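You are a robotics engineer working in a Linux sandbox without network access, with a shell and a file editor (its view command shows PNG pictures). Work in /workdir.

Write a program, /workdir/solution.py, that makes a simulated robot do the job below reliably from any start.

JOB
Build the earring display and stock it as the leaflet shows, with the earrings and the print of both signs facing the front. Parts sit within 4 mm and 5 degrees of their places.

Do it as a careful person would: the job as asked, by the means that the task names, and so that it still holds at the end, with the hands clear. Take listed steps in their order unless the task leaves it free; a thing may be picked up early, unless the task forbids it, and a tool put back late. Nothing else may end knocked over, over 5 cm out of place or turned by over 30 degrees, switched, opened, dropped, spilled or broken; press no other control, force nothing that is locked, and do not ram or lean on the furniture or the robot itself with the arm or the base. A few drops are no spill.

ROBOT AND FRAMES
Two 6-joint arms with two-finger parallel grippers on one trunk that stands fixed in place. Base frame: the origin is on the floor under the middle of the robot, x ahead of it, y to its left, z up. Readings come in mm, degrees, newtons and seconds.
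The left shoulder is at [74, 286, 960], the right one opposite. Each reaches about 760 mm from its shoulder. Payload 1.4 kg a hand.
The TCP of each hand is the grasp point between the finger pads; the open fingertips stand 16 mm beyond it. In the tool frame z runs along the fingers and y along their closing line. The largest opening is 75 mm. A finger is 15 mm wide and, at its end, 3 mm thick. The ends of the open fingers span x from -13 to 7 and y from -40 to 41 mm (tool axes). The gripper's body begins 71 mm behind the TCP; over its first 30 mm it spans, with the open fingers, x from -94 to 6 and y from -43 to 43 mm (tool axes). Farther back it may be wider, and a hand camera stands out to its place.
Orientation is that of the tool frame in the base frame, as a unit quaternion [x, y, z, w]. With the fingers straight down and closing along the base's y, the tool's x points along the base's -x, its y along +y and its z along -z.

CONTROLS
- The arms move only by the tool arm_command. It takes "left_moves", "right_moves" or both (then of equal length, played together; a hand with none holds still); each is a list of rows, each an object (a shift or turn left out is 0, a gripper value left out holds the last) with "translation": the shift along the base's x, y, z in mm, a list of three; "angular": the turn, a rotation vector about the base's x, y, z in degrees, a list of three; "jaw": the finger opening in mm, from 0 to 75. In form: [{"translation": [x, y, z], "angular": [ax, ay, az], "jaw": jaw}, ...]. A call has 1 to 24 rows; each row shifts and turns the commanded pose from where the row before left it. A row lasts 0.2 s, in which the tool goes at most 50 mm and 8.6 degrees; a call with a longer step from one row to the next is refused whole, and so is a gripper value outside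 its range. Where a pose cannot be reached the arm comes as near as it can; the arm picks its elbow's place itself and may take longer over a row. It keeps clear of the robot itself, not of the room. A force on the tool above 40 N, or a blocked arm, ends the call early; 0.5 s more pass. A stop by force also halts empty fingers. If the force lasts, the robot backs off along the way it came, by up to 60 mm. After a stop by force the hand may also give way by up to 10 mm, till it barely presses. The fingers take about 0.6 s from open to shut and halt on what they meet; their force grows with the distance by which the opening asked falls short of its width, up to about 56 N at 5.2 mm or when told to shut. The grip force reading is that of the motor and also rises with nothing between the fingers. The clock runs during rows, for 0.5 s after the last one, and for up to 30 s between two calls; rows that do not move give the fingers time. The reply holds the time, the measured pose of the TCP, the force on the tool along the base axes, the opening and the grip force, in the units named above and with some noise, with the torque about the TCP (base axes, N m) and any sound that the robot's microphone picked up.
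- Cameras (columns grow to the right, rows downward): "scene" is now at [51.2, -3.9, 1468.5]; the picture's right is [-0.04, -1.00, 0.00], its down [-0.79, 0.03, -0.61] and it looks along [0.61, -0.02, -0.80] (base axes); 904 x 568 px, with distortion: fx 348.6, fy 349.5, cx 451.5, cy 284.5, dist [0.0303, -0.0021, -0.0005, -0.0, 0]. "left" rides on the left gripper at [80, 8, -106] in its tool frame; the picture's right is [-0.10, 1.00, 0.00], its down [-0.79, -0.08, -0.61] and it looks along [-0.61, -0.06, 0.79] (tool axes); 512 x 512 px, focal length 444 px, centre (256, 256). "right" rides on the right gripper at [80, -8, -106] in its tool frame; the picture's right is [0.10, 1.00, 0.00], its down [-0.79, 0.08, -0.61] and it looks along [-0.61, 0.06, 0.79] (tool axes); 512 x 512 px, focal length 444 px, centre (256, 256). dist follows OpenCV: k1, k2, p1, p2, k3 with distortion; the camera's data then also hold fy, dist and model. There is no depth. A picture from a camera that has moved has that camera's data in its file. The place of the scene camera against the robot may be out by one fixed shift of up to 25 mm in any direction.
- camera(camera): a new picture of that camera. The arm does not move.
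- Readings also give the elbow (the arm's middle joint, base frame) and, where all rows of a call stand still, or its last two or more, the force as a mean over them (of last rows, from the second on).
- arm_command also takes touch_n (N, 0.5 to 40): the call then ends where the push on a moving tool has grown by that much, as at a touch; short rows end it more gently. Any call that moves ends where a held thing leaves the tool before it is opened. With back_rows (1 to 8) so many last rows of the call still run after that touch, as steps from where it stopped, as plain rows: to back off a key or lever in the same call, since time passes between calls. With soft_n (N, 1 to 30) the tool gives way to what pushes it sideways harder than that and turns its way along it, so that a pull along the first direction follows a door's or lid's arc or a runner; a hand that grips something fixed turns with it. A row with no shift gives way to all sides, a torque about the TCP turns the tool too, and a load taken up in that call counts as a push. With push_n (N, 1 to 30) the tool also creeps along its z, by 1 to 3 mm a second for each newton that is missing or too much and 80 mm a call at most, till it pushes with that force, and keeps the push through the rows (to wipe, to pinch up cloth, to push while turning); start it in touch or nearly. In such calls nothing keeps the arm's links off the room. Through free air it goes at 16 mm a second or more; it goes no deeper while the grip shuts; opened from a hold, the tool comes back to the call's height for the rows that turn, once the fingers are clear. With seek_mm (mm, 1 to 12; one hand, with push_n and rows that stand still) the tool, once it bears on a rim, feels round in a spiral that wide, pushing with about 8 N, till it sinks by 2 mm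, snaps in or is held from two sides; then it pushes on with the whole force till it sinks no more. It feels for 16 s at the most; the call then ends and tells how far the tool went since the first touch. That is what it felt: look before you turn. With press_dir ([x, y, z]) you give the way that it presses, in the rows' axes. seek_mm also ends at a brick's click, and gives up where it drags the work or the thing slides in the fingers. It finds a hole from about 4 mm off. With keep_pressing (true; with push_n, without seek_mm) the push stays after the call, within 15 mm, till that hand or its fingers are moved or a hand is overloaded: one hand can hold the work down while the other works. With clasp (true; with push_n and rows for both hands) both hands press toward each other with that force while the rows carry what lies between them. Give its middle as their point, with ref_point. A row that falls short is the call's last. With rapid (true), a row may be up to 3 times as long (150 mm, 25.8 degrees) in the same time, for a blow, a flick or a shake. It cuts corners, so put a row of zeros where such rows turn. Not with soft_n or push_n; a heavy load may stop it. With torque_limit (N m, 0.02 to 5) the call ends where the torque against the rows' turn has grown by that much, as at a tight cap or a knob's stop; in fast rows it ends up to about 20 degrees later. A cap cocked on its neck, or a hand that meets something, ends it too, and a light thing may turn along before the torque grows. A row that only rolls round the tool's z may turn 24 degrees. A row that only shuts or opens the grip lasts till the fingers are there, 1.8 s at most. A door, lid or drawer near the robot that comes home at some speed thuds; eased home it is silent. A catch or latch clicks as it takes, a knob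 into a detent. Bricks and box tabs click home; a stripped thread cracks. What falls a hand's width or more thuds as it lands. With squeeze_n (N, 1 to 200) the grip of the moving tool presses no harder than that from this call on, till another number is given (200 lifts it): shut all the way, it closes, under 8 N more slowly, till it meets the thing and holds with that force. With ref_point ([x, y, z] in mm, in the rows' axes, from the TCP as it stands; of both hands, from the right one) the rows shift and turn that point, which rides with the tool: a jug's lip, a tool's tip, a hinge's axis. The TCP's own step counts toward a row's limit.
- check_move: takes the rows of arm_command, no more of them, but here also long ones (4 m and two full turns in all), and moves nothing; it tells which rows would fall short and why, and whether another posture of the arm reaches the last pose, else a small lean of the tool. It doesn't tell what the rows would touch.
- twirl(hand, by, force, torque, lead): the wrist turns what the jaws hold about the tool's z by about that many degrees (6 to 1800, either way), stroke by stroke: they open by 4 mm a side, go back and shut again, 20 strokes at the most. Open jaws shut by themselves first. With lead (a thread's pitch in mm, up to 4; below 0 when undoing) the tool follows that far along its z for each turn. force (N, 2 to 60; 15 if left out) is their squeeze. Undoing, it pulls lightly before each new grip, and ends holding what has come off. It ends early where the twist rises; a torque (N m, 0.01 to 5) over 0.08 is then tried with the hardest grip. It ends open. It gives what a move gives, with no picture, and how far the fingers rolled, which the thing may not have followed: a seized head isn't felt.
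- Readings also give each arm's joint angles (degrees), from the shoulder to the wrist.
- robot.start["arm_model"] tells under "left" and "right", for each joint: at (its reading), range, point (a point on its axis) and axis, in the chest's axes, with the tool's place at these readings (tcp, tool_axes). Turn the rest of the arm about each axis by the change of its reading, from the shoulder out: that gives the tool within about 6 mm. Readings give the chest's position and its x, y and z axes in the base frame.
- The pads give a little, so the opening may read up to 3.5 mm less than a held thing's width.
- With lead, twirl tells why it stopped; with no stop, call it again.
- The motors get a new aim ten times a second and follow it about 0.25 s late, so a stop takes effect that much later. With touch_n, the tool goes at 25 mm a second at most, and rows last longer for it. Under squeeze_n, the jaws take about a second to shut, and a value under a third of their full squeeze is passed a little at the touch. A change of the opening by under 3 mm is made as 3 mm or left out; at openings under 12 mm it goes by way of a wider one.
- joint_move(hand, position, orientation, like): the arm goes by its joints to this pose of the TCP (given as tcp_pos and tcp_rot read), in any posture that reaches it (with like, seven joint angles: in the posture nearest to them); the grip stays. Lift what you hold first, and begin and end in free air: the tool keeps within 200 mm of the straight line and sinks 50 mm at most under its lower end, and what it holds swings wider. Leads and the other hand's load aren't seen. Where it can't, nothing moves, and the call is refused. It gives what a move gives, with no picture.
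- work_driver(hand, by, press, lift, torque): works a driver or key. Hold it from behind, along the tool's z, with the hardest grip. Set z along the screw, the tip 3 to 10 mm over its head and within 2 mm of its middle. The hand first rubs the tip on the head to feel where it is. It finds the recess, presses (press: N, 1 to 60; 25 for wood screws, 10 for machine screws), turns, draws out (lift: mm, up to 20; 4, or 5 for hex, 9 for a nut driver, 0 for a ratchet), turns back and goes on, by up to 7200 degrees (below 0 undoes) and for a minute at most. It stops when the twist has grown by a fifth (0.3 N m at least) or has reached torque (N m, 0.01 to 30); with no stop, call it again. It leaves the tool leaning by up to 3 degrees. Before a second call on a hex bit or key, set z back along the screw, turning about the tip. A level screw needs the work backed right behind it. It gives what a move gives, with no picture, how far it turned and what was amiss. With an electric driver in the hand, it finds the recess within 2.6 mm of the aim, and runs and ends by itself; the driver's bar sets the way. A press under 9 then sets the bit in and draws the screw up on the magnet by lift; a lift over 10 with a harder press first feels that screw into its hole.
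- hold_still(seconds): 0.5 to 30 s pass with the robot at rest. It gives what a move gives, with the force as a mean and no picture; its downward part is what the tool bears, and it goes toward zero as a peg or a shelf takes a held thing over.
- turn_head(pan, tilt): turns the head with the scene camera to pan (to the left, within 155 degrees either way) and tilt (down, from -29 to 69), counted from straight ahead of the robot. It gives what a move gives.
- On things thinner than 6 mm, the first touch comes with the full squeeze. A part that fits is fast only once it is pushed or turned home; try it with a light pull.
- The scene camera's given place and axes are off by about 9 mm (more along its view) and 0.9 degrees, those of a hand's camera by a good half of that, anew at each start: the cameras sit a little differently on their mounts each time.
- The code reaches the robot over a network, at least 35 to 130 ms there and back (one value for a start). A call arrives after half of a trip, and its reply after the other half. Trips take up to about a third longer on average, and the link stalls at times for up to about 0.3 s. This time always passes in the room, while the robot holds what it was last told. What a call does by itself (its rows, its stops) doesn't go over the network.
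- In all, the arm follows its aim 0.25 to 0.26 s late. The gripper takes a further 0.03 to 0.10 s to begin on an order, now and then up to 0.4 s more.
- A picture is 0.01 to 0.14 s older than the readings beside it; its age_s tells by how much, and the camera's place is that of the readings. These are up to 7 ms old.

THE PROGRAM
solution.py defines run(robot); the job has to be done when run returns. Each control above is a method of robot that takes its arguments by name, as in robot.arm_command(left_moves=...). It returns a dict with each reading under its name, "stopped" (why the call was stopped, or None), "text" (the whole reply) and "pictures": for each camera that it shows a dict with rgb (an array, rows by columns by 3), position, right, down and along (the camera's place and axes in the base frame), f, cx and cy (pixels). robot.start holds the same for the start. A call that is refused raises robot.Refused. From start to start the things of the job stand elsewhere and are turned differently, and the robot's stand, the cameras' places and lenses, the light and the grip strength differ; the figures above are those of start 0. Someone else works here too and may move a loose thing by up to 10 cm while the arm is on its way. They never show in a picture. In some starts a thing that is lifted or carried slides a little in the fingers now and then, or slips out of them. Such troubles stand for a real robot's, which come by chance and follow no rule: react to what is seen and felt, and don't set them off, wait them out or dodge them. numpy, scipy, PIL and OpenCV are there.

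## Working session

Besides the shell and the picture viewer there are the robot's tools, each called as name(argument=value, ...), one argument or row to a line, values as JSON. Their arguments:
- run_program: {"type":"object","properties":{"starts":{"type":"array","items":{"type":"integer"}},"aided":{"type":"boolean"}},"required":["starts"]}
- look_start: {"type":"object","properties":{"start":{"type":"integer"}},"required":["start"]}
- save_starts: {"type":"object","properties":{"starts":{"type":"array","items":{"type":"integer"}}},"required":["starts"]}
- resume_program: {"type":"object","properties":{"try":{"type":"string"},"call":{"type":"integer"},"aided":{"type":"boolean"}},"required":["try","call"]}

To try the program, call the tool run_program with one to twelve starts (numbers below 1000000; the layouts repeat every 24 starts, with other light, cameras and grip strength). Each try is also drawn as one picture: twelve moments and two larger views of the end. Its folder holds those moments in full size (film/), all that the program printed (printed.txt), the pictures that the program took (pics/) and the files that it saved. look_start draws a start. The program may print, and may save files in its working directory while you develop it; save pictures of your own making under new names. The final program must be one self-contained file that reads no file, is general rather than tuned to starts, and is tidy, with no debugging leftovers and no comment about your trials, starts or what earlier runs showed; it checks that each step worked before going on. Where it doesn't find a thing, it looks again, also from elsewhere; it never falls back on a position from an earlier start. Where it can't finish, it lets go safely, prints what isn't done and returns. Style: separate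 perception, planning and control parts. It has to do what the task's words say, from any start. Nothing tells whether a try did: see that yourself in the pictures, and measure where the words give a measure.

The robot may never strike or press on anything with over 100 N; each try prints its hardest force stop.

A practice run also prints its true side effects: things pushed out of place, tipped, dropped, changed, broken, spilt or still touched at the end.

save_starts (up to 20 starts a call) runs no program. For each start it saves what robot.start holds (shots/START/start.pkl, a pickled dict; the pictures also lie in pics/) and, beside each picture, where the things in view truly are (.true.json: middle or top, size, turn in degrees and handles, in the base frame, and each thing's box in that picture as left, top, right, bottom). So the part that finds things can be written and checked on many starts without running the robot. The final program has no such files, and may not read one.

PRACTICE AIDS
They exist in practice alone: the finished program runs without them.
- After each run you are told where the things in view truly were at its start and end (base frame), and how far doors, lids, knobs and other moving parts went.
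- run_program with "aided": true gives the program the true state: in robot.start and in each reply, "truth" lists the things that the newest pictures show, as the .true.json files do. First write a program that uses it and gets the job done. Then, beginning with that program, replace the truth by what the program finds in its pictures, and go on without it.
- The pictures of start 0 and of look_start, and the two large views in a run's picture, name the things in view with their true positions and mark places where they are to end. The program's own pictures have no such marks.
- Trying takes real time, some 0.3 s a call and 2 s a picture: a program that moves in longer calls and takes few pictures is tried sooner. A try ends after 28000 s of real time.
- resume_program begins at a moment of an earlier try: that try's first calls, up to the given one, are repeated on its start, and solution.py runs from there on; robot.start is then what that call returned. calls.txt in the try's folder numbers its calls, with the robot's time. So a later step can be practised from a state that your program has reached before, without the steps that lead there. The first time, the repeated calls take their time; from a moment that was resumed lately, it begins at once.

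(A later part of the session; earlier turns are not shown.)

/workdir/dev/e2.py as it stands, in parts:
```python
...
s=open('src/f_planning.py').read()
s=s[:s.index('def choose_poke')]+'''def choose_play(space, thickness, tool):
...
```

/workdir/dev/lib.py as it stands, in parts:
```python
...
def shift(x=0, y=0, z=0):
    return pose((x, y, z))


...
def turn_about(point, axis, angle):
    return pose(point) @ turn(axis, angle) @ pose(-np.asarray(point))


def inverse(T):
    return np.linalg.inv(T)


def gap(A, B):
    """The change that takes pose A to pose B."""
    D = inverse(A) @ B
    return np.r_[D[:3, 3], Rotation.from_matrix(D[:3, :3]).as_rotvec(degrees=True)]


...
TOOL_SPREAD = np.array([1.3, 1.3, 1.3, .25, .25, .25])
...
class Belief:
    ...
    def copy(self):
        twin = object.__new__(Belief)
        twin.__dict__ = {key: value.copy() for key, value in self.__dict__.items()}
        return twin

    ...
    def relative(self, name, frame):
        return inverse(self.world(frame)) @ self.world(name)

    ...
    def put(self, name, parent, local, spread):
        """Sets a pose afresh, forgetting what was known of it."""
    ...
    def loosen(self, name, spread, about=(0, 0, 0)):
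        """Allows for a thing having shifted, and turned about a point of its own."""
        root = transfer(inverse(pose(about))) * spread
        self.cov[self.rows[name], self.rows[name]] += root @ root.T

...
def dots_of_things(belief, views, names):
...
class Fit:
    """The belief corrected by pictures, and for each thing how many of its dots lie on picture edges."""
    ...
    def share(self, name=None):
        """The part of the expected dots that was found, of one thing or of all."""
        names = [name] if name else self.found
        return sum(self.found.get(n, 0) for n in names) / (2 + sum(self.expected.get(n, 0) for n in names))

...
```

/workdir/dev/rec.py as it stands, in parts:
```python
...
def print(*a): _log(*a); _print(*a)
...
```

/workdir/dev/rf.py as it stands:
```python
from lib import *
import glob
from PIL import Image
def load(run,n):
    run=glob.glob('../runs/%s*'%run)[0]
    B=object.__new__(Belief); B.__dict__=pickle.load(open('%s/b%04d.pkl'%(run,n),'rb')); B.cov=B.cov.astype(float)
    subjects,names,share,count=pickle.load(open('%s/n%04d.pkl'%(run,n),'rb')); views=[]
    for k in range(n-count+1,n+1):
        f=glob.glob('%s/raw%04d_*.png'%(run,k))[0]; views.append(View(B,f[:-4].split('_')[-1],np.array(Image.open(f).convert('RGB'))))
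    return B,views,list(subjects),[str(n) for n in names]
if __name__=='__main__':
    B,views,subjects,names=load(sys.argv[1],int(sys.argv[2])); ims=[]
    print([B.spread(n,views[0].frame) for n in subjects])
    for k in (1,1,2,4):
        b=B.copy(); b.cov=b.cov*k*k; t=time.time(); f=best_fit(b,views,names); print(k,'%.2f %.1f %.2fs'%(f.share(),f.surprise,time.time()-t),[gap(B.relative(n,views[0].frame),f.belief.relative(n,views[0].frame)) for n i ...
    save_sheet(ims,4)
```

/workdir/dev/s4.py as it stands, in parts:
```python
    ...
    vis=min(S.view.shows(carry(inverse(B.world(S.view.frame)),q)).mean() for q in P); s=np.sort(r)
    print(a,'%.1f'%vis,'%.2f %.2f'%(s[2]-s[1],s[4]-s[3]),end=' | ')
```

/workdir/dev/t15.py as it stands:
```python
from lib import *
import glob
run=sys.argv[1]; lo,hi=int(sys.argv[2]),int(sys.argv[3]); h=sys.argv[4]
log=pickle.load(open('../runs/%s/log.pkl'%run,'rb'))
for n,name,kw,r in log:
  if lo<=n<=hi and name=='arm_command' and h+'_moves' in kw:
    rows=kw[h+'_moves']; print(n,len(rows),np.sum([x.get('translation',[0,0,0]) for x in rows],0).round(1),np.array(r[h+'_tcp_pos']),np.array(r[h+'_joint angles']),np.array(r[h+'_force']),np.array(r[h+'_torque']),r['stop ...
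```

View /workdir/runs/041_start216/film.png

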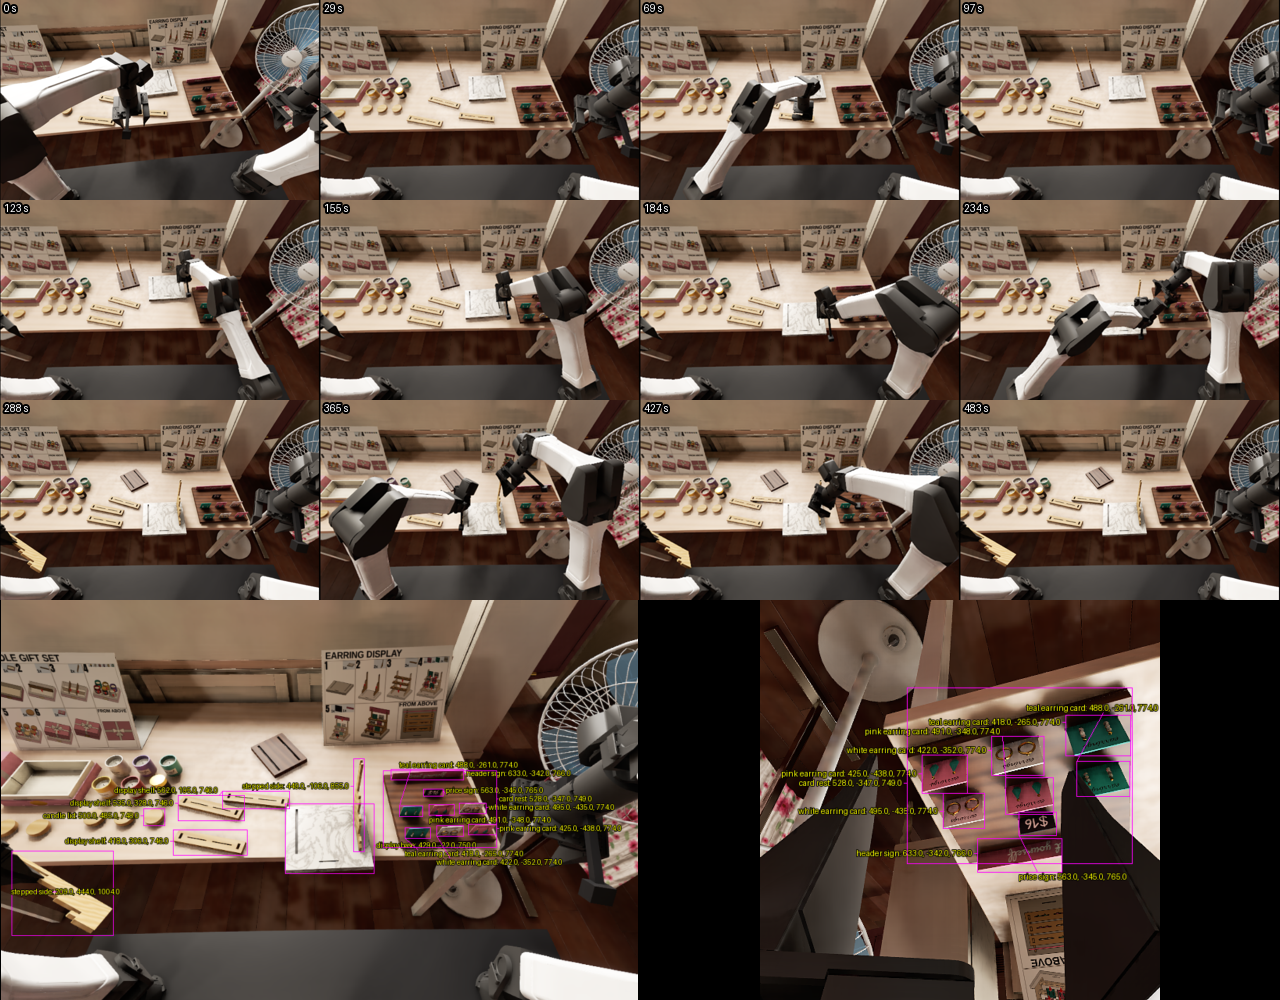

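```bash
cd /workdir/runs/041_start216; sed -n '1,/INSTALL side 1/p' say.txt | cut -c1-150 | grep -v slide; python3 -c "
import cv2,numpy as np
a=[cv2.resize(cv2.imread('fit%04d.jpg'%n),None,fx=.5,fy=.5) for n in (168,172,176,179,194)]
cv2.imwrite('/tmp/s.png',np.vstack([np.hstack(a[:3]),np.hstack(a[3:])]))"; cd ../../dev;  python3 t15.py 041_start216 166 200 left | cut -c1-150
```

```text
   search card rest 0.66 [ 541. -340.  -87.]
   search side rest 0.72 [748. 231. -71.]
   search base 0.78 [667. -35. -86.]
   search shelf 1 0.78 [445.  26.  82.]
   search shelf 2 0.74 [424. 315.  78.]
   search shelf 3 0.80 [551. 226.  72.]
12 calibrated left [0.6,-0.1,-0.2,2.7,1.6,-2.9] [2.,6.4,8.8,-0.4,-0.2,0.]
21 calibrated right [0.7,1.,-0.3,4.3,-1.7,-3.4] [-4.7,-1.3,5.6,-0.1,-0.2,0.]
22 WORKPLACE [639.2,-50.1,-87.6] [400.,-25.,-90.] 33
22 PARK shelf 1 [418.1,20.7,80.6] [480.,310.,-105.] left 2.10
32 close 64.00 [0.4,2.,-1.5,0.1,-0.1,0.]
36 held 35.20 [0.4,0.,-1.2,-0.,-0.4,-0.1]
44 RIM right 33 33 [101.8,8.2,25.7] [0.,0.6,-0.8] 200
57    rim [-0.9,-0.4,-3.8,-0.,0.4,-0.6]
68    rim [-8.3,1.4,-7.3,-0.2,-0.6,0.1]
77    rim [-7.,1.3,-8.3,-0.1,-0.3,-0.2]
88    rim [0.3,-1.4,0.3,0.2,0.1,-0.]
118 INSTALL side 2 left 6.04 1 [0.,-3.,64.7] [-0.,0.9,-0.5]
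126 close 38.00 [0.5,0.7,-1.6,0.2,0.1,-0.3]
130 held 5.50 [1.,0.,-0.4,0.,0.6,0.1]
137     high [-13.6,4.8,23.8] [-12.,6.7,45.1] [0.9,8.5,-0.8] lean []
140     catch17 [-4.9,0.3,16.8] [-3.7,-0.2,35.3] [0.1,7.4,0.2] lean []
143     catch18 [-3.6,-2.3,12.8] [-2.7,-2.9,28.8] [-0.8,6.4,0.3] lean []
146     catch24 [-3.,-2.,13.] [-2.,-1.4,29.9] [0.3,6.8,-0.3] lean []
149     catch24 [-9.9,-0.6,0.8] [-8.1,1.5,23.6] [0.4,9.1,-0.9] lean []
152     level [-7.1,-0.2,0.7] [-5.9,0.2,19.3] [0.5,7.4,-0.2] lean []
155     level [0.3,-0.9,0.6] [0.3,0.4,1.7] [-0.3,0.4,-0.5] lean []
160     DONE [0.,-1.2,1.] [0.,0.5,-0.1] [-0.1,-0.4,-0.7] -0.12 -
160 INSTALL side 1 left 3.64 1 [0.,12.,67.7] [-0.,0.9,-0.5]
166 8 [ 15.8   4.5 -17.5] [732.7 261.3 822.5] [  8.   64.9   0.   61.5  -6.8 112.   10.8] [-7.8  0.3  0.5] [-0.02 -0.07  0.04]  
167 1 [0.6 0.3 1.6] [733.4 261.5 824.5] [  7.9  64.9   0.   61.2  -6.5 112.   10.8] [-7.7 -0.2  1.6] [ 0.02 -0.11  0.07]  
169 1 [0 0 0] [734.1 261.4 824.8] [  7.9  65.    0.   60.9  -6.5 111.9  10.4] [-7.1  0.9  1.6] [ 0.06 -0.07  0.03]  
170 1 [ 1.1 -3.5  8.9] [734.6 258.6 826.2] [  8.2  65.    0.   60.8  -6.5 112.   10.4] [ 9.4 -1.7 -1.6] [-0.08  0.19  0.01]  
171 6 [ 3.6  3.4 46.5] [731.5 261.7 846.5] [  7.9  62.6   0.   59.5  -1.4 111.9  10.5] [ 0.1 -0.9 -2.6] [-0.04 -0.05 -0.01]  
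173 16 [-291.4 -208.2   -0.6] [454.1  77.8 872.1] [ 40.   21.1   0.  120.1  -7.2 126.   23.6] [3.7 1.4 1.4] [ 0.41 -0.04 -0.3 ]  
177 8 [ 13.6  -3.5 -19.5] [459.6  77.  870.1] [ 39.6  22.6   0.  117.5  -4.8 125.8  23.3] [-7.6  5.8 10.3] [ 0.62  0.17 -0.2 ]  
180 1 [0 0 0] [459.8  77.  870.2] [ 39.7  22.6   0.  117.5  -4.9 125.8  23.3] [-7.6  5.6  9.7] [ 0.67  0.13 -0.25]  
181 24 [-250.5  439.   153.6] [ 210.8  492.2 1001.7] [-53.1  -7.8   0.  106.1  69.2  87.4  -3.3] [ 0.8 -0.6 -1.2] [ 0.08 -0.05  0.06]  
185 21 [ 239.4 -439.2 -145.3] [458.6  77.3 871.7] [ 39.   21.9   0.  116.9  -2.7 123.9  24.4] [2.4 4.2 6.2] [ 0.49  0.08 -0.32]  
189 6 [ 6.1  2.4 -4.6] [461.2  75.9 871.6] [ 38.9  23.1   0.  114.3   0.5 123.8  24.6] [-5.2  6.   5.9] [ 0.52 -0.17 -0.3 ]  
192 6 [-10.    3.5 -26.9] [461.   75.3 870. ] [ 38.9  23.2   0.  114.7  -0.3 123.7  24.5] [-5.5  3.6 16. ] [ 0.74  0.26 -0.23]  
195 7 [19.3 20.9 33.3] [470.   87.1 873.6] [ 35.4  20.9   0.  118.3  -5.8 118.2  22.3] [-1.1  1.   5.4] [ 0.35  0.06 -0.02]  
196 8 [-14.7 -31.6 -13.5] [465.9  73.9 871.1] [ 38.3  23.1   0.  115.4  -2.9 122.3  22.9] [-3.3  8.2  6. ] [ 0.58 -0.06 -0.51]  
199 6 [ -7.7  10.8 -22.8] [466.4  75.5 869.5] [ 38.   23.1   0.  115.7  -3.3 121.9  22.9] [-5.7  4.7 13.2] [ 0.7  -0.13 -0.3 ]  
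```

View /tmp/s.png

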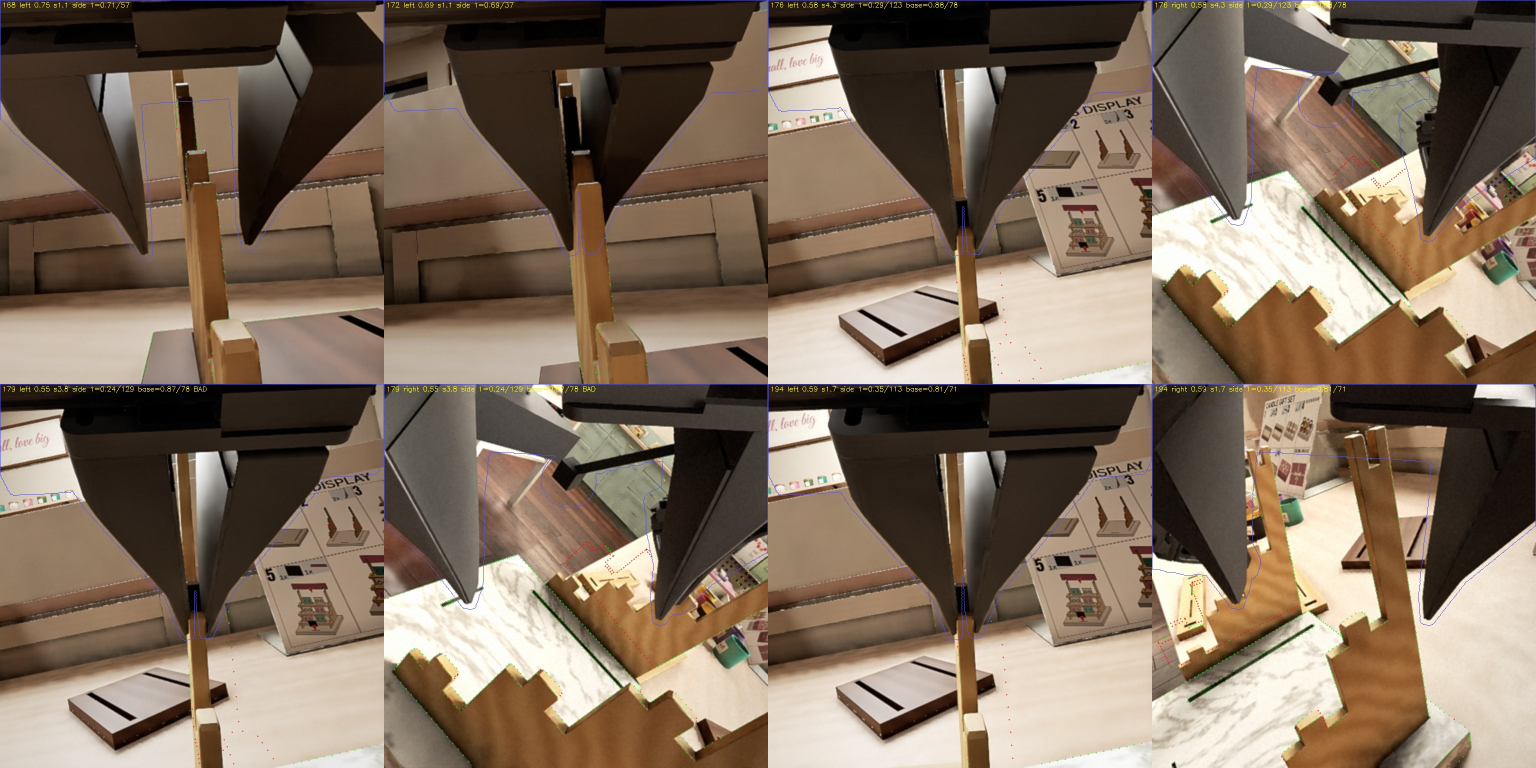

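```bash
cd /workdir/dev; cat > t23.py <<'E'
from lib import *
import rf
B0,_,_,_=rf.load('041_start216',172); L0=B0.local['side 1']; print('grip',inverse(L0)[:3,3],inverse(L0)[:3,2])
for n in (176,179,188,194,240,258):
  B,views,subjects,names=rf.load('041_start216',n); res=[]; t=time.time()
  for dy,dz,a in itertools.product((-15,0,15,30),(0,-15,-30,-45),(-12,0,12)):
    b=B.copy(); b.put('side 1','left',L0@shift(0,dy,dz)@turn_about(inverse(L0)[:3,3],X,a),np.zeros(6)); b.loosen('side 1',[.3,6,6,5,.3,.3],inverse(L0)[:3,3]); b.loosen('left',3*TOOL_SPREAD)
    f=Fit(b,lambda g:dots_of_things(g,views,names)); res.append((f.share('side 1'),f.share(),dy,dz,a,f))
  res.sort(key=lambda r:-r[0]-r[1])
  for r in res[:2]:
    g=r[-1].belief; print(n,'%.2f %.2f'%r[:2],r[2:5],'tcp in part',inverse(g.local['side 1'])[:3,3],gap(L0,g.local['side 1']),'part in base',g.relative('side 1','base')[:3,3],'%.0fs'%(time.time()-t))
E
python3 t23.py; python3 - <<'E'
import pickle
log=pickle.load(open('/workdir/runs/041_start216/log.pkl','rb'))
for n,name,kw,r in log:
    if 169<=n<=177 and name=='arm_command':
        print(n,r['left_opening'],r['left_gripper_force'],[l for l in r['text'].split('\n') if not l.startswith(('left_','right_','time','chest','head'))])
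        if n==173: print([([round(v) for v in x['translation']]) for x in kw['left_moves']])
E
```

```text
grip [ 0.   11.38 68.47] [-0.    0.87 -0.5 ]
176 0.72 0.73 (0, -45, 0) tcp in part [  0.11  10.8  121.15] [ -0.93   5.33 -53.01   2.24   0.33  -0.7 ] part in base [-121.64   14.47    3.97] 18s
176 0.68 0.71 (-15, -45, -12) tcp in part [ -0.04   9.93 122.72] [ -0.24   5.65 -54.52   1.96   0.1   -0.47] part in base [-121.92   13.89    2.87] 18s
179 0.67 0.71 (0, -45, 12) tcp in part [  0.32  12.33 122.61] [ -0.92   5.44 -54.61   2.98   0.27  -0.15] part in base [-121.83   16.72    4.54] 15s
179 0.68 0.71 (-15, -45, 12) tcp in part [  0.28  11.5  120.97] [ -0.89   3.92 -52.81   1.91   0.28  -0.15] part in base [-121.58   16.4     4.58] 15s
188 0.68 0.71 (0, -45, 12) tcp in part [  0.12   8.15 123.88] [ -0.81  13.44 -55.66   4.71   0.31  -0.59] part in base [-122.67   19.99    2.39] 18s
188 0.55 0.65 (-15, -45, 0) tcp in part [  0.24  10.86 124.64] [ -0.48  11.16 -56.64   4.88   0.1   -0.2 ] part in base [-120.92   19.92    0.33] 18s
194 0.67 0.71 (0, -45, 12) tcp in part [  0.01   6.59 123.65] [ -0.98  14.66 -55.31   4.57   0.44  -0.47] part in base [-122.31   20.88    4.23] 15s
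194 0.65 0.70 (0, -45, 0) tcp in part [  0.31  11.2  122.38] [ -0.86  10.05 -54.41   4.61   0.25  -0.09] part in base [-122.36   20.62    3.6 ] 15s
240 0.70 0.76 (15, -45, 12) tcp in part [  0.56  13.13 126.26] [ -1.53  34.88 -56.27  16.61   0.46  -0.55] part in base [-119.17   27.77    0.83] 17s
240 0.69 0.75 (0, -45, 12) tcp in part [  0.5   13.13 126.32] [ -1.45  34.74 -56.36  16.53   0.45  -0.39] part in base [-119.23   27.74    0.73] 17s
258 0.65 0.72 (0, -45, 12) tcp in part [  0.21  12.36 127.82] [ -1.2   35.97 -57.56  16.56   0.46  -0.41] part in base [-120.33   21.33    0.22] 18s
258 0.64 0.72 (15, -45, 12) tcp in part [  0.06   8.87 129.93] [ -1.08  39.09 -58.77  16.19   0.48  -0.42] part in base [-120.73   21.19   -0.04] 18s
169 5.5 56.0 ["left joints allow a turn about the tool's z of: [130.0, -100.0]"]
170 5.5 55.6 ["left joints allow a turn about the tool's z of: [130.0, -100.0]"]
171 5.5 56.3 ["left joints allow a turn about the tool's z of: [130.0, -100.0]"]
173 5.2 56.5 ["left joints allow a turn about the tool's z of: [150.0, -90.0]"]
[[-17, 1, -9], [-20, -7, 30], [-12, 0, 10], [-4, 0, 3], [-7, -12, -1], [-18, -30, -3], [-20, -28, -3], [-22, -26, -3], [-23, -23, -3], [-25, -21, -3], [-26, -18, -4], [-27, -16, -4], [-27, -13, -4], [-27, -11, -4], [-12, -4, -2], [-4, -1, -1]]
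174 5.2 55.8 ["right joints allow a turn about the tool's z of: [210.0, -30.0]"]
177 5.2 55.8 ["left joints allow a turn about the tool's z of: [150.0, -90.0]"]
```

```bash
cd /workdir/dev; ls; wc -l src/*; cat src/h_skills.py
```

```text
a2.py
all.sh
all2.sh
bench25.png
benches0.png
benches1.png
bn.py
build.py
c1.py
c2.py
c3.py
cal1.pkl
cal2.pkl
cal3.pkl
cl.py
cl2.py
collect.py
d20.py
dg.py
dv.py
e1.py
e10.py
e2.py
e3.py
e4.py
e5.py
e6.py
e7.py
e8.py
e9.py
ed.py
edges.py
exp.py
f0.py
f1.py
f2.py
fake.py
fake2.py
fan.py
fc.py
g0.py
geo0.py
geo1.py
jl.py
k1.py
k2.py
k3.py
k4.py
kin0.py
lay.py
layouts.pkl
le.py
le2.py
lib.py
ln.py
ln2.py
m0.py
m1.py
m2.py
m3.py
m4.py
m5.py
m6.py
m7.py
mounts.pkl
p1.py
pathchk.py
pk.py
placed.pkl
q1.py
q2.py
q3.py
q4.py
q5.py
q6.py
q7.py
q8.py
q9.py
r1.py
r2.py
r3.py
r4.py
r5.py
r6.py
r7.py
reach.py
rec.py
rf.py
s0.py
s1.py
s2.py
s3.py
s4.py
sh.py
sheet.py
short.py
src
src_035
src_036
src_038
src_040
src_041
st1.py
st2.py
surveys.pkl
t0.py
t1.py
t10.py
t11.py
t12.py
t13.py
t14.py
t15.py
t16.py
t17.py
t18.py
t19.py
t2.py
t20.py
t21.py
t22.py
t23.py
t3.py
t4.py
t5.py
t6.py
t7.py
t8.py
t9.py
tl.py
tq.py
v0.py
w1.py
w2.py
w3.py
xlib.py
y1.py
y2.py
y3.py
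y4.py
z1.py
z2.py
   120 src/a_geometry.py
   319 src/b_models.py
   215 src/c_belief.py
   296 src/d_vision.py
   230 src/e_survey.py
   293 src/f_planning.py
   142 src/f_seats.py
   205 src/f_workplace.py
   206 src/g_control.py
   501 src/h_skills.py
   166 src/i_sliding.py
   216 src/j_job.py
  2909 total
# ======================================================================================
# Control: looking, picking and fitting
# ======================================================================================


class Hands:
    """The two arms at work: one handles a part while the other one's camera watches."""

    def __init__(self, rig):
        self.rig, self.belief, self.arms = rig, rig.belief, rig.arms
        self.fence, self.views, self.filled, self.origin = None, [], [], {}

    def space(self, hand, **options):
        return Space(self.belief, hand, self.fence, **options)

    def park(self, hand):
        arm = self.arms[hand]
        if travel(arm.joints, PARKED[hand]) > 40:
            arm.follow(route(self.space(hand), arm.joints, PARKED[hand], arm.opening))

    def go(self, hand, q, jaw=None):
        """Takes an arm to a posture, to stand there with a given opening; the other arm makes way if need be."""
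        arm = self.arms[hand]
        if jaw is not None and jaw < arm.jaw:
            self.back_out(hand)
            arm.set_jaw(jaw, squeeze=15)
        if self.space(hand).room_to_other_arm(q[None], arm.opening)[0] < 25:
            self.park(OTHER[hand])
        try:
            path = route(self.space(hand), arm.joints, q, arm.opening)
        except NoWay:
            self.park(OTHER[hand])
            path = route(self.space(hand), arm.joints, q, arm.opening)
        arm.follow(path)
        if jaw not in (None, arm.jaw):
            arm.set_jaw(jaw)

    def look(self, cameras, *subjects, plausible=lambda belief: True, least=.35, guesses=()):
        """Corrects the belief by a picture from each camera, if they show the subjects about where expected.

        With several guesses to start from, the one that ends up matching best is taken.
        """
        names = list(dict.fromkeys(name for subject in subjects for name in steady_family(self.belief, subject)))
        self.views = views = [self.rig.view(hand) for hand in cameras]
        fits = [best_fit(guess, views, names, [*cameras, *subjects], plausible) for guess in guesses or [self.belief]]
        fit = max(fits, key=lambda fit: fit.share() + fit.share(subjects[0]))
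        good = fit.share() > least and all(fit.share(name) > .25 for name in subjects if fit.expected.get(name, 0) > 10)
        self.note(views, fit, subjects, good) #D
        if good:
            self.belief.adopt(fit.belief)
        return good

    def close_on(self, name, hand, grip):
        """Brings the open jaws round a thing, guided by the hand's camera, and shuts them."""
        arm, belief = self.arms[hand], self.belief
        tool = as_gripped(belief, name) @ grip
        jaw = choose_jaw(self.space(hand, ignore=[name], alone=True), name, tool)
        self.go(hand, arm.posture_for(tool @ shift(z=-STAND_OFF)), jaw)
        for _ in range(3):
            belief.loosen(belief.family(name)[0], lying(2, .8))
            for stand_off in (STAND_OFF - 8, 0):
                if belief.parent[name] in SHELVES:
                    self.lean_of(hand, name)
                if not self.look([hand], name):
                    raise Setback(f'the {name} is not where it was')
                tool = as_gripped(belief, name) @ grip @ shift(z=-stand_off)
                arm.glide(tool)
                if gap(tool, belief.world(hand))[2] > -9:
                    arm.settle(tool, tool @ shift(z=8), np.array([1.5, 1.2, 1.2, 1, 1, 1]), 3)
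            self.look([hand], name)
            self.say('close', jaw, gap(grip, belief.relative(hand, name))) #D
            if gap(grip, belief.relative(hand, name))[2] > -4 and self.grips(hand, name):
                return
            self.withdraw(hand, jaw)
        raise Setback(f'the fingers do not get round the {name}')

    def grips(self, hand, name):
        """Shuts the jaws and tells whether the thing is between them."""
        self.arms[hand].set_jaw(0)
        return max(.5, thickness_of(name) - 2.5) < self.arms[hand].opening < thickness_of(name) + 1.5

    def pick(self, name, hand, grip, lift=LIFT):
        arm, belief = self.arms[hand], self.belief
        self.close_on(name, hand, grip)
        self.origin[name] = belief.parent[name], belief.local[name]
        self.take_in_hand(name, hand)
        arm.relax()
        goal = belief.world(name)[2, 3] + lift
        while (short := goal - belief.world(name)[2, 3]) > 9:
            arm.glide(shift(z=min(short, lift)) @ belief.world(hand), 5, free=False)
            if kind_of(name) in ('side', 'shelf'):
                self.find_in_hand(name, hand)
            self.say('held', arm.opening, gap(grip, belief.relative(hand, name))) #D
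            goal -= 3

    def find_in_hand(self, name, hand):
        """Sees how a large part sits between the fingers; it may have slid down a long way."""
        for slide in (0, 10, 20):
            self.belief.allow_slide(name, 1 + slide / 5)
            if self.look([hand], name, least=.48, guesses=[self.belief.slid(name, slide)]):
                return
        if not self.look([hand], name):
            raise Setback(f'the {name} is not in the hand')

    def take_in_hand(self, name, hand):
        """The closing pads have centred the thing and turned it parallel to themselves."""
        belief = self.belief
        across = X if kind_of(name) == 'side' else Y
        local = belief.relative(name, hand)
        normal = local[:3, :3] @ across
        local = turn(np.cross(normal, Y) * np.sign(normal[1]), 1 / RAD) @ local
        local = shift(y=-local[1, 3]) @ local
        belief.put(name, hand, local, np.zeros(6))
        belief.loosen(name, np.r_[1.2 - 1.05 * across, .2 + across], inverse(local)[:3, 3])

    def watch(self, hand, seat, tools):
        """Brings the other hand's camera to where it tells most about the part over its seat."""
        watcher, postures = self.arms[OTHER[hand]], self.arms[hand].posture_for(np.array(tools))
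        names = [seat.name] + steady_family(self.belief, 'base')
        later = self.belief.copy()
        later.opening[watcher.hand] = WIDE_OPEN
        later.set_joints(hand, later.as_read(hand, postures[-1]))
        later.strain(hand, later.world(seat.name)[:3, 3])
        unsettle_display(later, self.filled, 1.5)
        later = foresee(later, hand, postures[-1], names)[0]
        space = Space(later, watcher.hand, self.fence)
        for q in postures[:-1]:
            space.avoid_other_arm(q)
        for q in ranked_views(space, seat.frame(later)[:3, 3] + Z * seat.depth, names, seat.concern)[:4]:
            with contextlib.suppress(NoWay):
                watcher.follow(route(self.space(watcher.hand), watcher.joints, q, watcher.opening))
                if watcher.jaw != WIDE_OPEN:
                    watcher.set_jaw(WIDE_OPEN)
                return
        raise Setback(f'no view of the place for the {seat.name}')

    def let_go(self, name, hand, parent):
        self.arms[hand].relax()
        self.belief.hand_over(name, parent)
        self.withdraw(hand, thickness_of(name) + JAW_PLAY)

    def withdraw(self, hand, jaw):
        arm = self.arms[hand]
        if jaw != arm.jaw:
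            arm.set_jaw(jaw)
        arm.glide(way_out(self.space(hand), self.belief.world(hand), jaw), free=False)

    def check_hold(self, hand):
        """A shelf that has left the fingers is to be sought all over the table, another part in its old slot."""
        for name in self.belief.riders(hand):
            if not self.grips(hand, name):
                print(f'The {name} has slipped out of the hand.')
                self.say('LOST', name, self.belief.world(name)[:3, 3]) #D
                if kind_of(name) == 'shelf':
                    del self.belief.parent[name]
                else:
                    self.belief.put(name, *self.origin[name], 2 * play_in_rest(name))

    def back_out(self, hand):
        """Takes a hand clear of whatever it is near; empty jaws open first."""
        arm, belief = self.arms[hand], self.belief
        space = self.space(hand, alone=True)
        for _ in range(2):
            if space.clearance(arm.joints[None], 0)[0] > 9:
                return
            if belief.riders(hand):
                tools = between(belief.world(hand), shift(z=35) @ belief.world(hand), 7)
                return arm.glide(tools[(space.reach(tools[1:]) > 3).cumprod().sum()], 4, free=False)
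            self.withdraw(hand, arm.jaw)

    def set_down(self, name, hand, parent, place):
        """Lowers the held thing gently to a place on the table or in a rest, and lets go."""
        arm, belief = self.arms[hand], self.belief

        def tool(height):
            return shift(z=height) @ belief.world(parent) @ place @ inverse(belief.local[name])

        self.go(hand, arm.posture_for(tool(30)))
        if parent != 'table':
            self.look([hand], name, parent)
            arm.settle(tool(18), tool(18) @ belief.local[name], np.array([1, .5, 2, 1, 1, 1]))
        arm.glide(tool(8), free=parent == 'table')
        arm.bear([tool(height) for height in (6, 4, 2, 0, 0, 0)], -np.outer((0, 0, 0, 1, 2, 2), Z),
                 belief.world(name)[:3, 3])
        self.let_go(name, hand, parent)
        if parent == 'table':
            belief.put(name, 'table', flat(belief.spot(name)), lying(4, 2))
        self.look([hand], name)

    def put_back(self):
        """Returns whatever the hands hold to where they took it from."""
        for hand in HANDS:
            for name in self.belief.riders(hand):
                self.set_down(name, hand, *self.origin[name])

    def draw_back(self):
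        """Takes both arms out of the work and out of the scene camera's view.  They keep the parts that they carry."""
        for hand, arm in self.arms.items():
            self.check_hold(hand)
            if arm.jaw == 0 and not self.belief.riders(hand):
                arm.set_jaw(arm.opening + JAW_PLAY)
            self.back_out(hand)
        for hand in HANDS:
            self.park(hand)

    def visit(self, hand, target, names, concern, belief=None, **distances):
        """Takes a hand's camera to a telling view of things."""
        space = Space(belief or self.belief, hand, self.fence, alone=True)
        for q in ranked_views(space, target, names, concern, **distances)[:4]:
            with contextlib.suppress(NoWay):
                return self.go(hand, q)
        raise Setback(f'no view of the {names[0]} is in reach')

    def lean_of(self, hand, card):
        """Takes a picture of a card on the display and tells how it leans."""
        if not self.look([hand], self.belief.parent[card]):
            raise Setback(f'the {self.belief.parent[card]} is not where it was')
        lean = card_lean(self.belief, self.views, card)
        self.say('      lean', card, lean, self.truth(card)) #D
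        return lean


def steady_family(belief, name):
    """A thing's family without the other cards on the display, which may lean any way."""
    return [other for other in belief.family(name) if other == name or belief.parent[other] not in SHELVES]


def unsettle_display(belief, filled, sway):
    """Allows for the play of the parts in the filled seats, and for the frame swaying sideways by so many degrees."""
    together = {}
    for name in ['base'] + belief.riders('base'):
        belief.loosen(name, SHIFTINESS[kind_of(name)])
        if kind_of(name) == 'side':
            together[name] = np.r_[0, 0, 0, Y * sway]
            belief.loosen(name, together[name] / 3)
        elif kind_of(name) in ('shelf', 'header'):
            together[name] = np.r_[X * sway * RAD * belief.local[name][2, 3], 0, 0, 0]
    belief.loosen_together(together)
    for seat in filled:
        if seat.kind != 'card':
            seat.stages()[-1].bind(belief)


PRESS = 2.5
LEAN_LIMIT = .085


class Fitting:
    """Feels a held part into its seat, one end after the other, under the eyes of both hands' cameras."""

    def __init__(self, hands, hand, seat):
        self.hands, self.belief, self.hand, self.arm, self.seat = hands, hands.belief, hand, hands.arms[hand], seat
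        self.force = np.zeros(3)

    def tool_for(self, part):
        return self.seat.placed(self.belief, part) @ inverse(self.belief.local[self.seat.name])

    def miss(self, end):
        return self.seat.miss(self.belief, end)

    def caught(self, end):
        return self.seat.caught(self.belief, end)

    def seated(self, allowed=2.5):
        return max(self.miss(end)[2] for end in (-1, 1)) < allowed

    def inspect(self, sway=1.5, slides=(0,)):
        seat, belief = self.seat, self.belief
        unsettle_display(belief, self.hands.filled, sway if seat.bridges or seat.kind == 'card' else 0)
        belief.allow_slip(seat.name, 1 if self.force.any() else .2)
        seen = self.hands.look(HANDS, seat.name, *seat.holders, plausible=seat.possible,
                               guesses=[belief.slid(seat.name, way) for way in slides])
        self.hands.say('   ', tag_of(), self.miss(seat.end), self.miss(-seat.end), gap(np.eye(4), seat.part(belief))[3:], 'lean', np.array([gap(np.eye(4), belief.local[n])[4] for n in belief.riders('base') if kind_of(n) == 'side'])) #D
        if not seen:
            raise Setback(f'the {seat.name} is not seen over its place')

    def steer(self, end, *stages):
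        """Takes the part through stages of (rows, pose, force at one end), all in the seat's axes, and looks."""
        seat, belief = self.seat, self.belief
        part, parts, forces = seat.part(belief), [], []
        for rows, next_part, next_force in stages:
            parts += list(between(part, next_part, rows))
            forces += list(np.linspace(self.force, next_force, rows + 1)[1:])
            part, self.force = next_part, next_force
        point = carry(belief.world(seat.name) @ seat.axes, seat.tip(end))
        self.arm.bear([self.tool_for(part) for part in parts], forces @ seat.frame(belief)[:3, :3].T, point)
        self.inspect()

    def run(self):
        seat, hands = self.seat, self.hands
        if not seat.holds(self.belief):
            hands.go(self.hand, self.arm.posture_for(self.tool_for(seat.approach(25))))
        hands.watch(self.hand, seat, [self.tool_for(part) for part in (seat.approach(25), np.eye(4), seat.approach(0))])
        self.belief.allow_slip(seat.name, 3)
        self.belief.allow_slide(seat.name, 3)
        self.inspect(sway=.3, slides=(0, 6, 12, -8))
        try:
            for self.seat in seat.stages():
                self.enter()
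            if seat.bridges:
                self.straighten()
        except Slipped:
            if not seat.holds(self.belief):
                raise
            self.belief.allow_slide(seat.name, 6)
        hands.let_go(seat.name, self.hand, seat.parent)
        self.verify()
        hands.filled.append(seat)

    def enter(self):
        seat = self.seat
        first, second = seat.end, -seat.end
        tried = {first: 0, second: 0}
        for presses in range(4):
            while not seat.holds(self.belief):
                end = second if self.caught(first) else first
                if tried[end] == 6:
                    self.draw_out()
                    raise Setback(f'the {seat.name} does not catch')
                if end == first or seat.bridges:
                    self.catch(end, tried[end])
                else:
                    self.level(tried[end])
                tried[end] += 1
            if not self.seated():
                self.press_home(3 + presses)
            if self.seated():
                return
        self.draw_out()
        raise Setback(f'the {seat.name} does not go home')

    def draw_out(self):
        """Lifts the part level out of its seat, so that it takes nothing along."""
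        self.arm.glide(self.tool_for(shift(z=self.seat.depth + 8)), 2, free=False)

    def verify(self):
        """Looks at the part once the hand has let go of it."""
        seat, belief, hands = self.seat, self.belief, self.hands
        if seat.kind == 'shelf':
            belief.local[seat.name] = belief.local[seat.name] @ turn(X, -seat.tilt(belief)[0])
        for _ in range(2):
            belief.loosen(seat.name, [.5, .5, 1, 1, 1, .3])
            unsettle_display(belief, hands.filled, 1.5)
            if seat.kind == 'card' and hands.look(HANDS, seat.parent):
                if card_lean(belief, hands.views, seat.name) is not None:
                    hands.say('    DONE', hands.truth(seat.name)) #D
                    return
            seen = hands.look(HANDS, seat.name, plausible=seat.possible)
            hands.say('    DONE', self.miss(seat.end), self.miss(-seat.end), gap(np.eye(4), seat.part(belief))[3:], frame_lean(belief), hands.truth(seat.name)) #D
            if seen and self.seated(3.5) and (seat.kind != 'header' or abs(frame_lean(belief)) < 1.1):
                return
        raise Setback(f'the {seat.name} does not sit right')

    def catch(self, end, attempt):
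        """Sets one end down by its place and sweeps it across until it drops in."""
        seat, feels, leads = self.seat, self.seat.feels, end == self.seat.end
        sway = min(LEAN_LIMIT * (seat.ends[0][1][2] + seat.depth), 11) * X * feels
        landing, hover, other_height = seat.landing(seat.end), seat.hover, seat.depth / 2 - 1
        if attempt and not leads:
            # The end that is in would jam if it lay much lower than this one.
            landing, hover, other_height = landing * ((1, -.5)[attempt % 2], .6, 0), 4, other_height + 2.5

        def at(place, height):
            place = seat.home(self.belief, end) + place + Z * (seat.depth + height)
            return seat.slanted(end, place, *(place[1:] + (0, seat.rise) if leads else (0, other_height)), seat.roll)

        if attempt:
            self.arm.glide(self.tool_for(at(self.miss(end) * (1, 1, 0), hover)), 3, free=False)
        self.force = 0 * Z
        self.arm.glide(self.tool_for(at(landing, hover)), 4, free=leads)
        self.inspect()
        self.steer(end, (3, at(landing, 0), 0 * Z), (3, at(landing, -1), -PRESS * Z))
        for effort in (2, 3, 3.5)[:3 if leads else 2]:
            miss = self.miss(end)
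            if self.caught(end) or np.abs(miss * feels).max() > 6:
                break
            way, goal = -np.sign(miss) * feels, miss * (1 - feels) * X * (not seat.bridges)
            self.steer(end, (7, at(goal + way * (1 + sway), -1), effort * way / length(way) - PRESS * Z),
                       (4, at(goal, -1), -PRESS * Z))

    def level(self, attempt):
        """With one corner in the slot: sinks it, slides it to the slot's end and lowers the other corner."""
        seat, end = self.seat, self.seat.end

        def at(x, z, share):
            return seat.slanted(end, np.array([x * end, 0, z]), 0, z + share * max(seat.rise, seat.depth + 4))

        self.steer(end, (3, at(-6, 3, .9), Y - Z), (3, at(-5, 1, 1), -Y - Z), (2, at(-4, 1, 1), -Z))
        along, height = 2.5 * end * X, self.miss(end)[2].clip(0, 3) + 1.5
        slide = [(4, at(1.5, height, 1), along), (3, at(1.5, height, .75), along)]
        # If that has failed before, the corner is pushed on until it is seen at the slot's end.
        for effort in (1, 1.3, 1.7) if attempt else ():
            if self.caught(end) and self.miss(end)[0] * end < -2.2:
                self.steer(end, *[(4, at(1.5, height + 1, .75), effort * along + way * Y / 2) for way in (1, -1)])
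                slide = []
        self.steer(end, *slide, (3, at(1.5, 1, .5), along - Z + .7 * Y), (3, at(1, 0, .2), .7 * along - Z - .7 * Y),
                   (2, at(0, 0, 0), -2 * Z))

    def press_home(self, force):
        """With both ends caught: lowers the part level, shaking it a little."""
        height = self.seat.part(self.belief)[2, 3]
        self.steer(0, (3, shift(z=height * .8), 0 * Z), (3, shift(z=height * .3), X + Y - force / 2 * Z),
                   (3, shift(), -X - Y - force * Z), (2, shift(), -force * Z))

    def straighten(self):
        """Brings the display's frame upright by the part in the hand."""
        seat, belief = self.seat, self.belief
        for _ in range(4):
            lean = frame_lean(belief)
            off = lean * RAD * (seat.frame(belief)[2, 3] - belief.world('base')[2, 3])
            if abs(lean) < .7 or seat.kind == 'shelf' and (abs(lean) < 1.2 or abs(off) < 2):
                return
            self.steer(0, (4, shift(x=-off) @ seat.part(belief), 0 * Z))


LEAN_ALLOWED = 4.1
WEDGED = .45


class Righting:
    """Stands a leaning card up between two fingers, slowly and with no touch on the display.

    A card leans as far as its foot lets it.  Tipped right back, its foot slides to the front of the
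    slot; brought forward from there, it comes to rest upright against the slot's front wall.
    """

    def __init__(self, hands, card, hand, fork):
        self.hands, self.belief, self.card, self.hand, self.fork = hands, hands.belief, card, hand, fork
        self.arm, self.slant = hands.arms[hand], FORK_DEPTH * abs(fork[2, 1])

    def place(self):
        return self.belief.world(self.belief.parent[self.card]) @ upright(self.belief, self.card)

    def lean(self):
        return self.hands.lean_of(self.hand, self.card)

    def offset(self):
        """How far behind the upright card's top the middle between the fingers lies."""
        top = SHAPES['card'].size[2] - FORK_DEPTH / 2
        return carry(inverse(self.place()) @ self.belief.world(self.hand) @ inverse(self.fork), top * Z)[1]

    def forced(self, way):
        """The least lean to one side that the opposite finger forces; at the top, a millimetre makes a degree."""
        return way * self.offset() - (self.arm.opening - self.slant - thickness_of(self.card)) / 2

    def set_gap(self, width):
        self.arm.set_jaw(width + self.slant, squeeze=5)

    def creep(self, back):
        self.arm.creep(back * self.place()[:3, 1])

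    def straddle(self):
        above = shift(z=STAND_OFF) @ self.place() @ self.fork
        self.hands.go(self.hand, self.arm.posture_for(above), FORK_OPEN + self.slant)
        unsettle_display(self.belief, self.hands.filled, .5)
        for height in (FORK_DEPTH + 7, 0):
            self.lean()
            tool = shift(z=height) @ self.place() @ self.fork
            self.arm.glide(tool, 4)
            self.arm.settle(tool, tool @ shift(z=TIP), np.array([5, 1.5, 2.5, 3, 3, 2]), 4)
            self.arm.relax()

    def close_in(self, lean):
        """Narrows the fingers round the card's top without touching it."""
        for _ in range(4):
            miss = -.88 * lean - self.offset()
            if abs(miss) < .5:
                break
            self.creep(miss)
            lean = self.lean() or lean
        self.set_gap(FORK_NARROW + self.slant / 2)

    def push(self, way, goal, blind_goal):
        """Pushes the card's top to the back (1) or the front (-1) until it leans to that side by the goal."""
        for _ in range(14):
            if self.hands.rig.grip_force[self.hand] > WEDGED:
                self.hands.say('      wedged') #D
                self.arm.set_jaw(self.arm.jaw + 3.2, squeeze=5)
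            lean = self.lean()
            self.hands.say('      pushed', self.forced(way)) #D
            if self.forced(way) > blind_goal if lean is None else max(self.forced(way), -way * lean) > goal:
                return
            self.creep(way * np.clip(goal - 3.5 - self.forced(way), 1, 3.5))

    def run(self):
        self.straddle()
        for attempt in range(3):
            lean = self.lean()
            if lean is not None and abs(lean) < LEAN_ALLOWED or lean is None and attempt:
                break
            self.close_in(lean or 0)
            self.push(1, 4.5, 3.2)
            self.push(-1, -1 + .5 * attempt, -1 + .5 * attempt)
            self.hands.rig.wait(2.5)
            self.set_gap(FORK_OPEN)
            self.hands.say('      open') #D
        self.arm.glide(shift(z=STAND_OFF) @ self.belief.world(self.hand), 4)


def frame_lean(belief):
    return np.mean([gap(np.eye(4), belief.local[name])[4] for name in SIDES if belief.parent[name] == 'base'])
```

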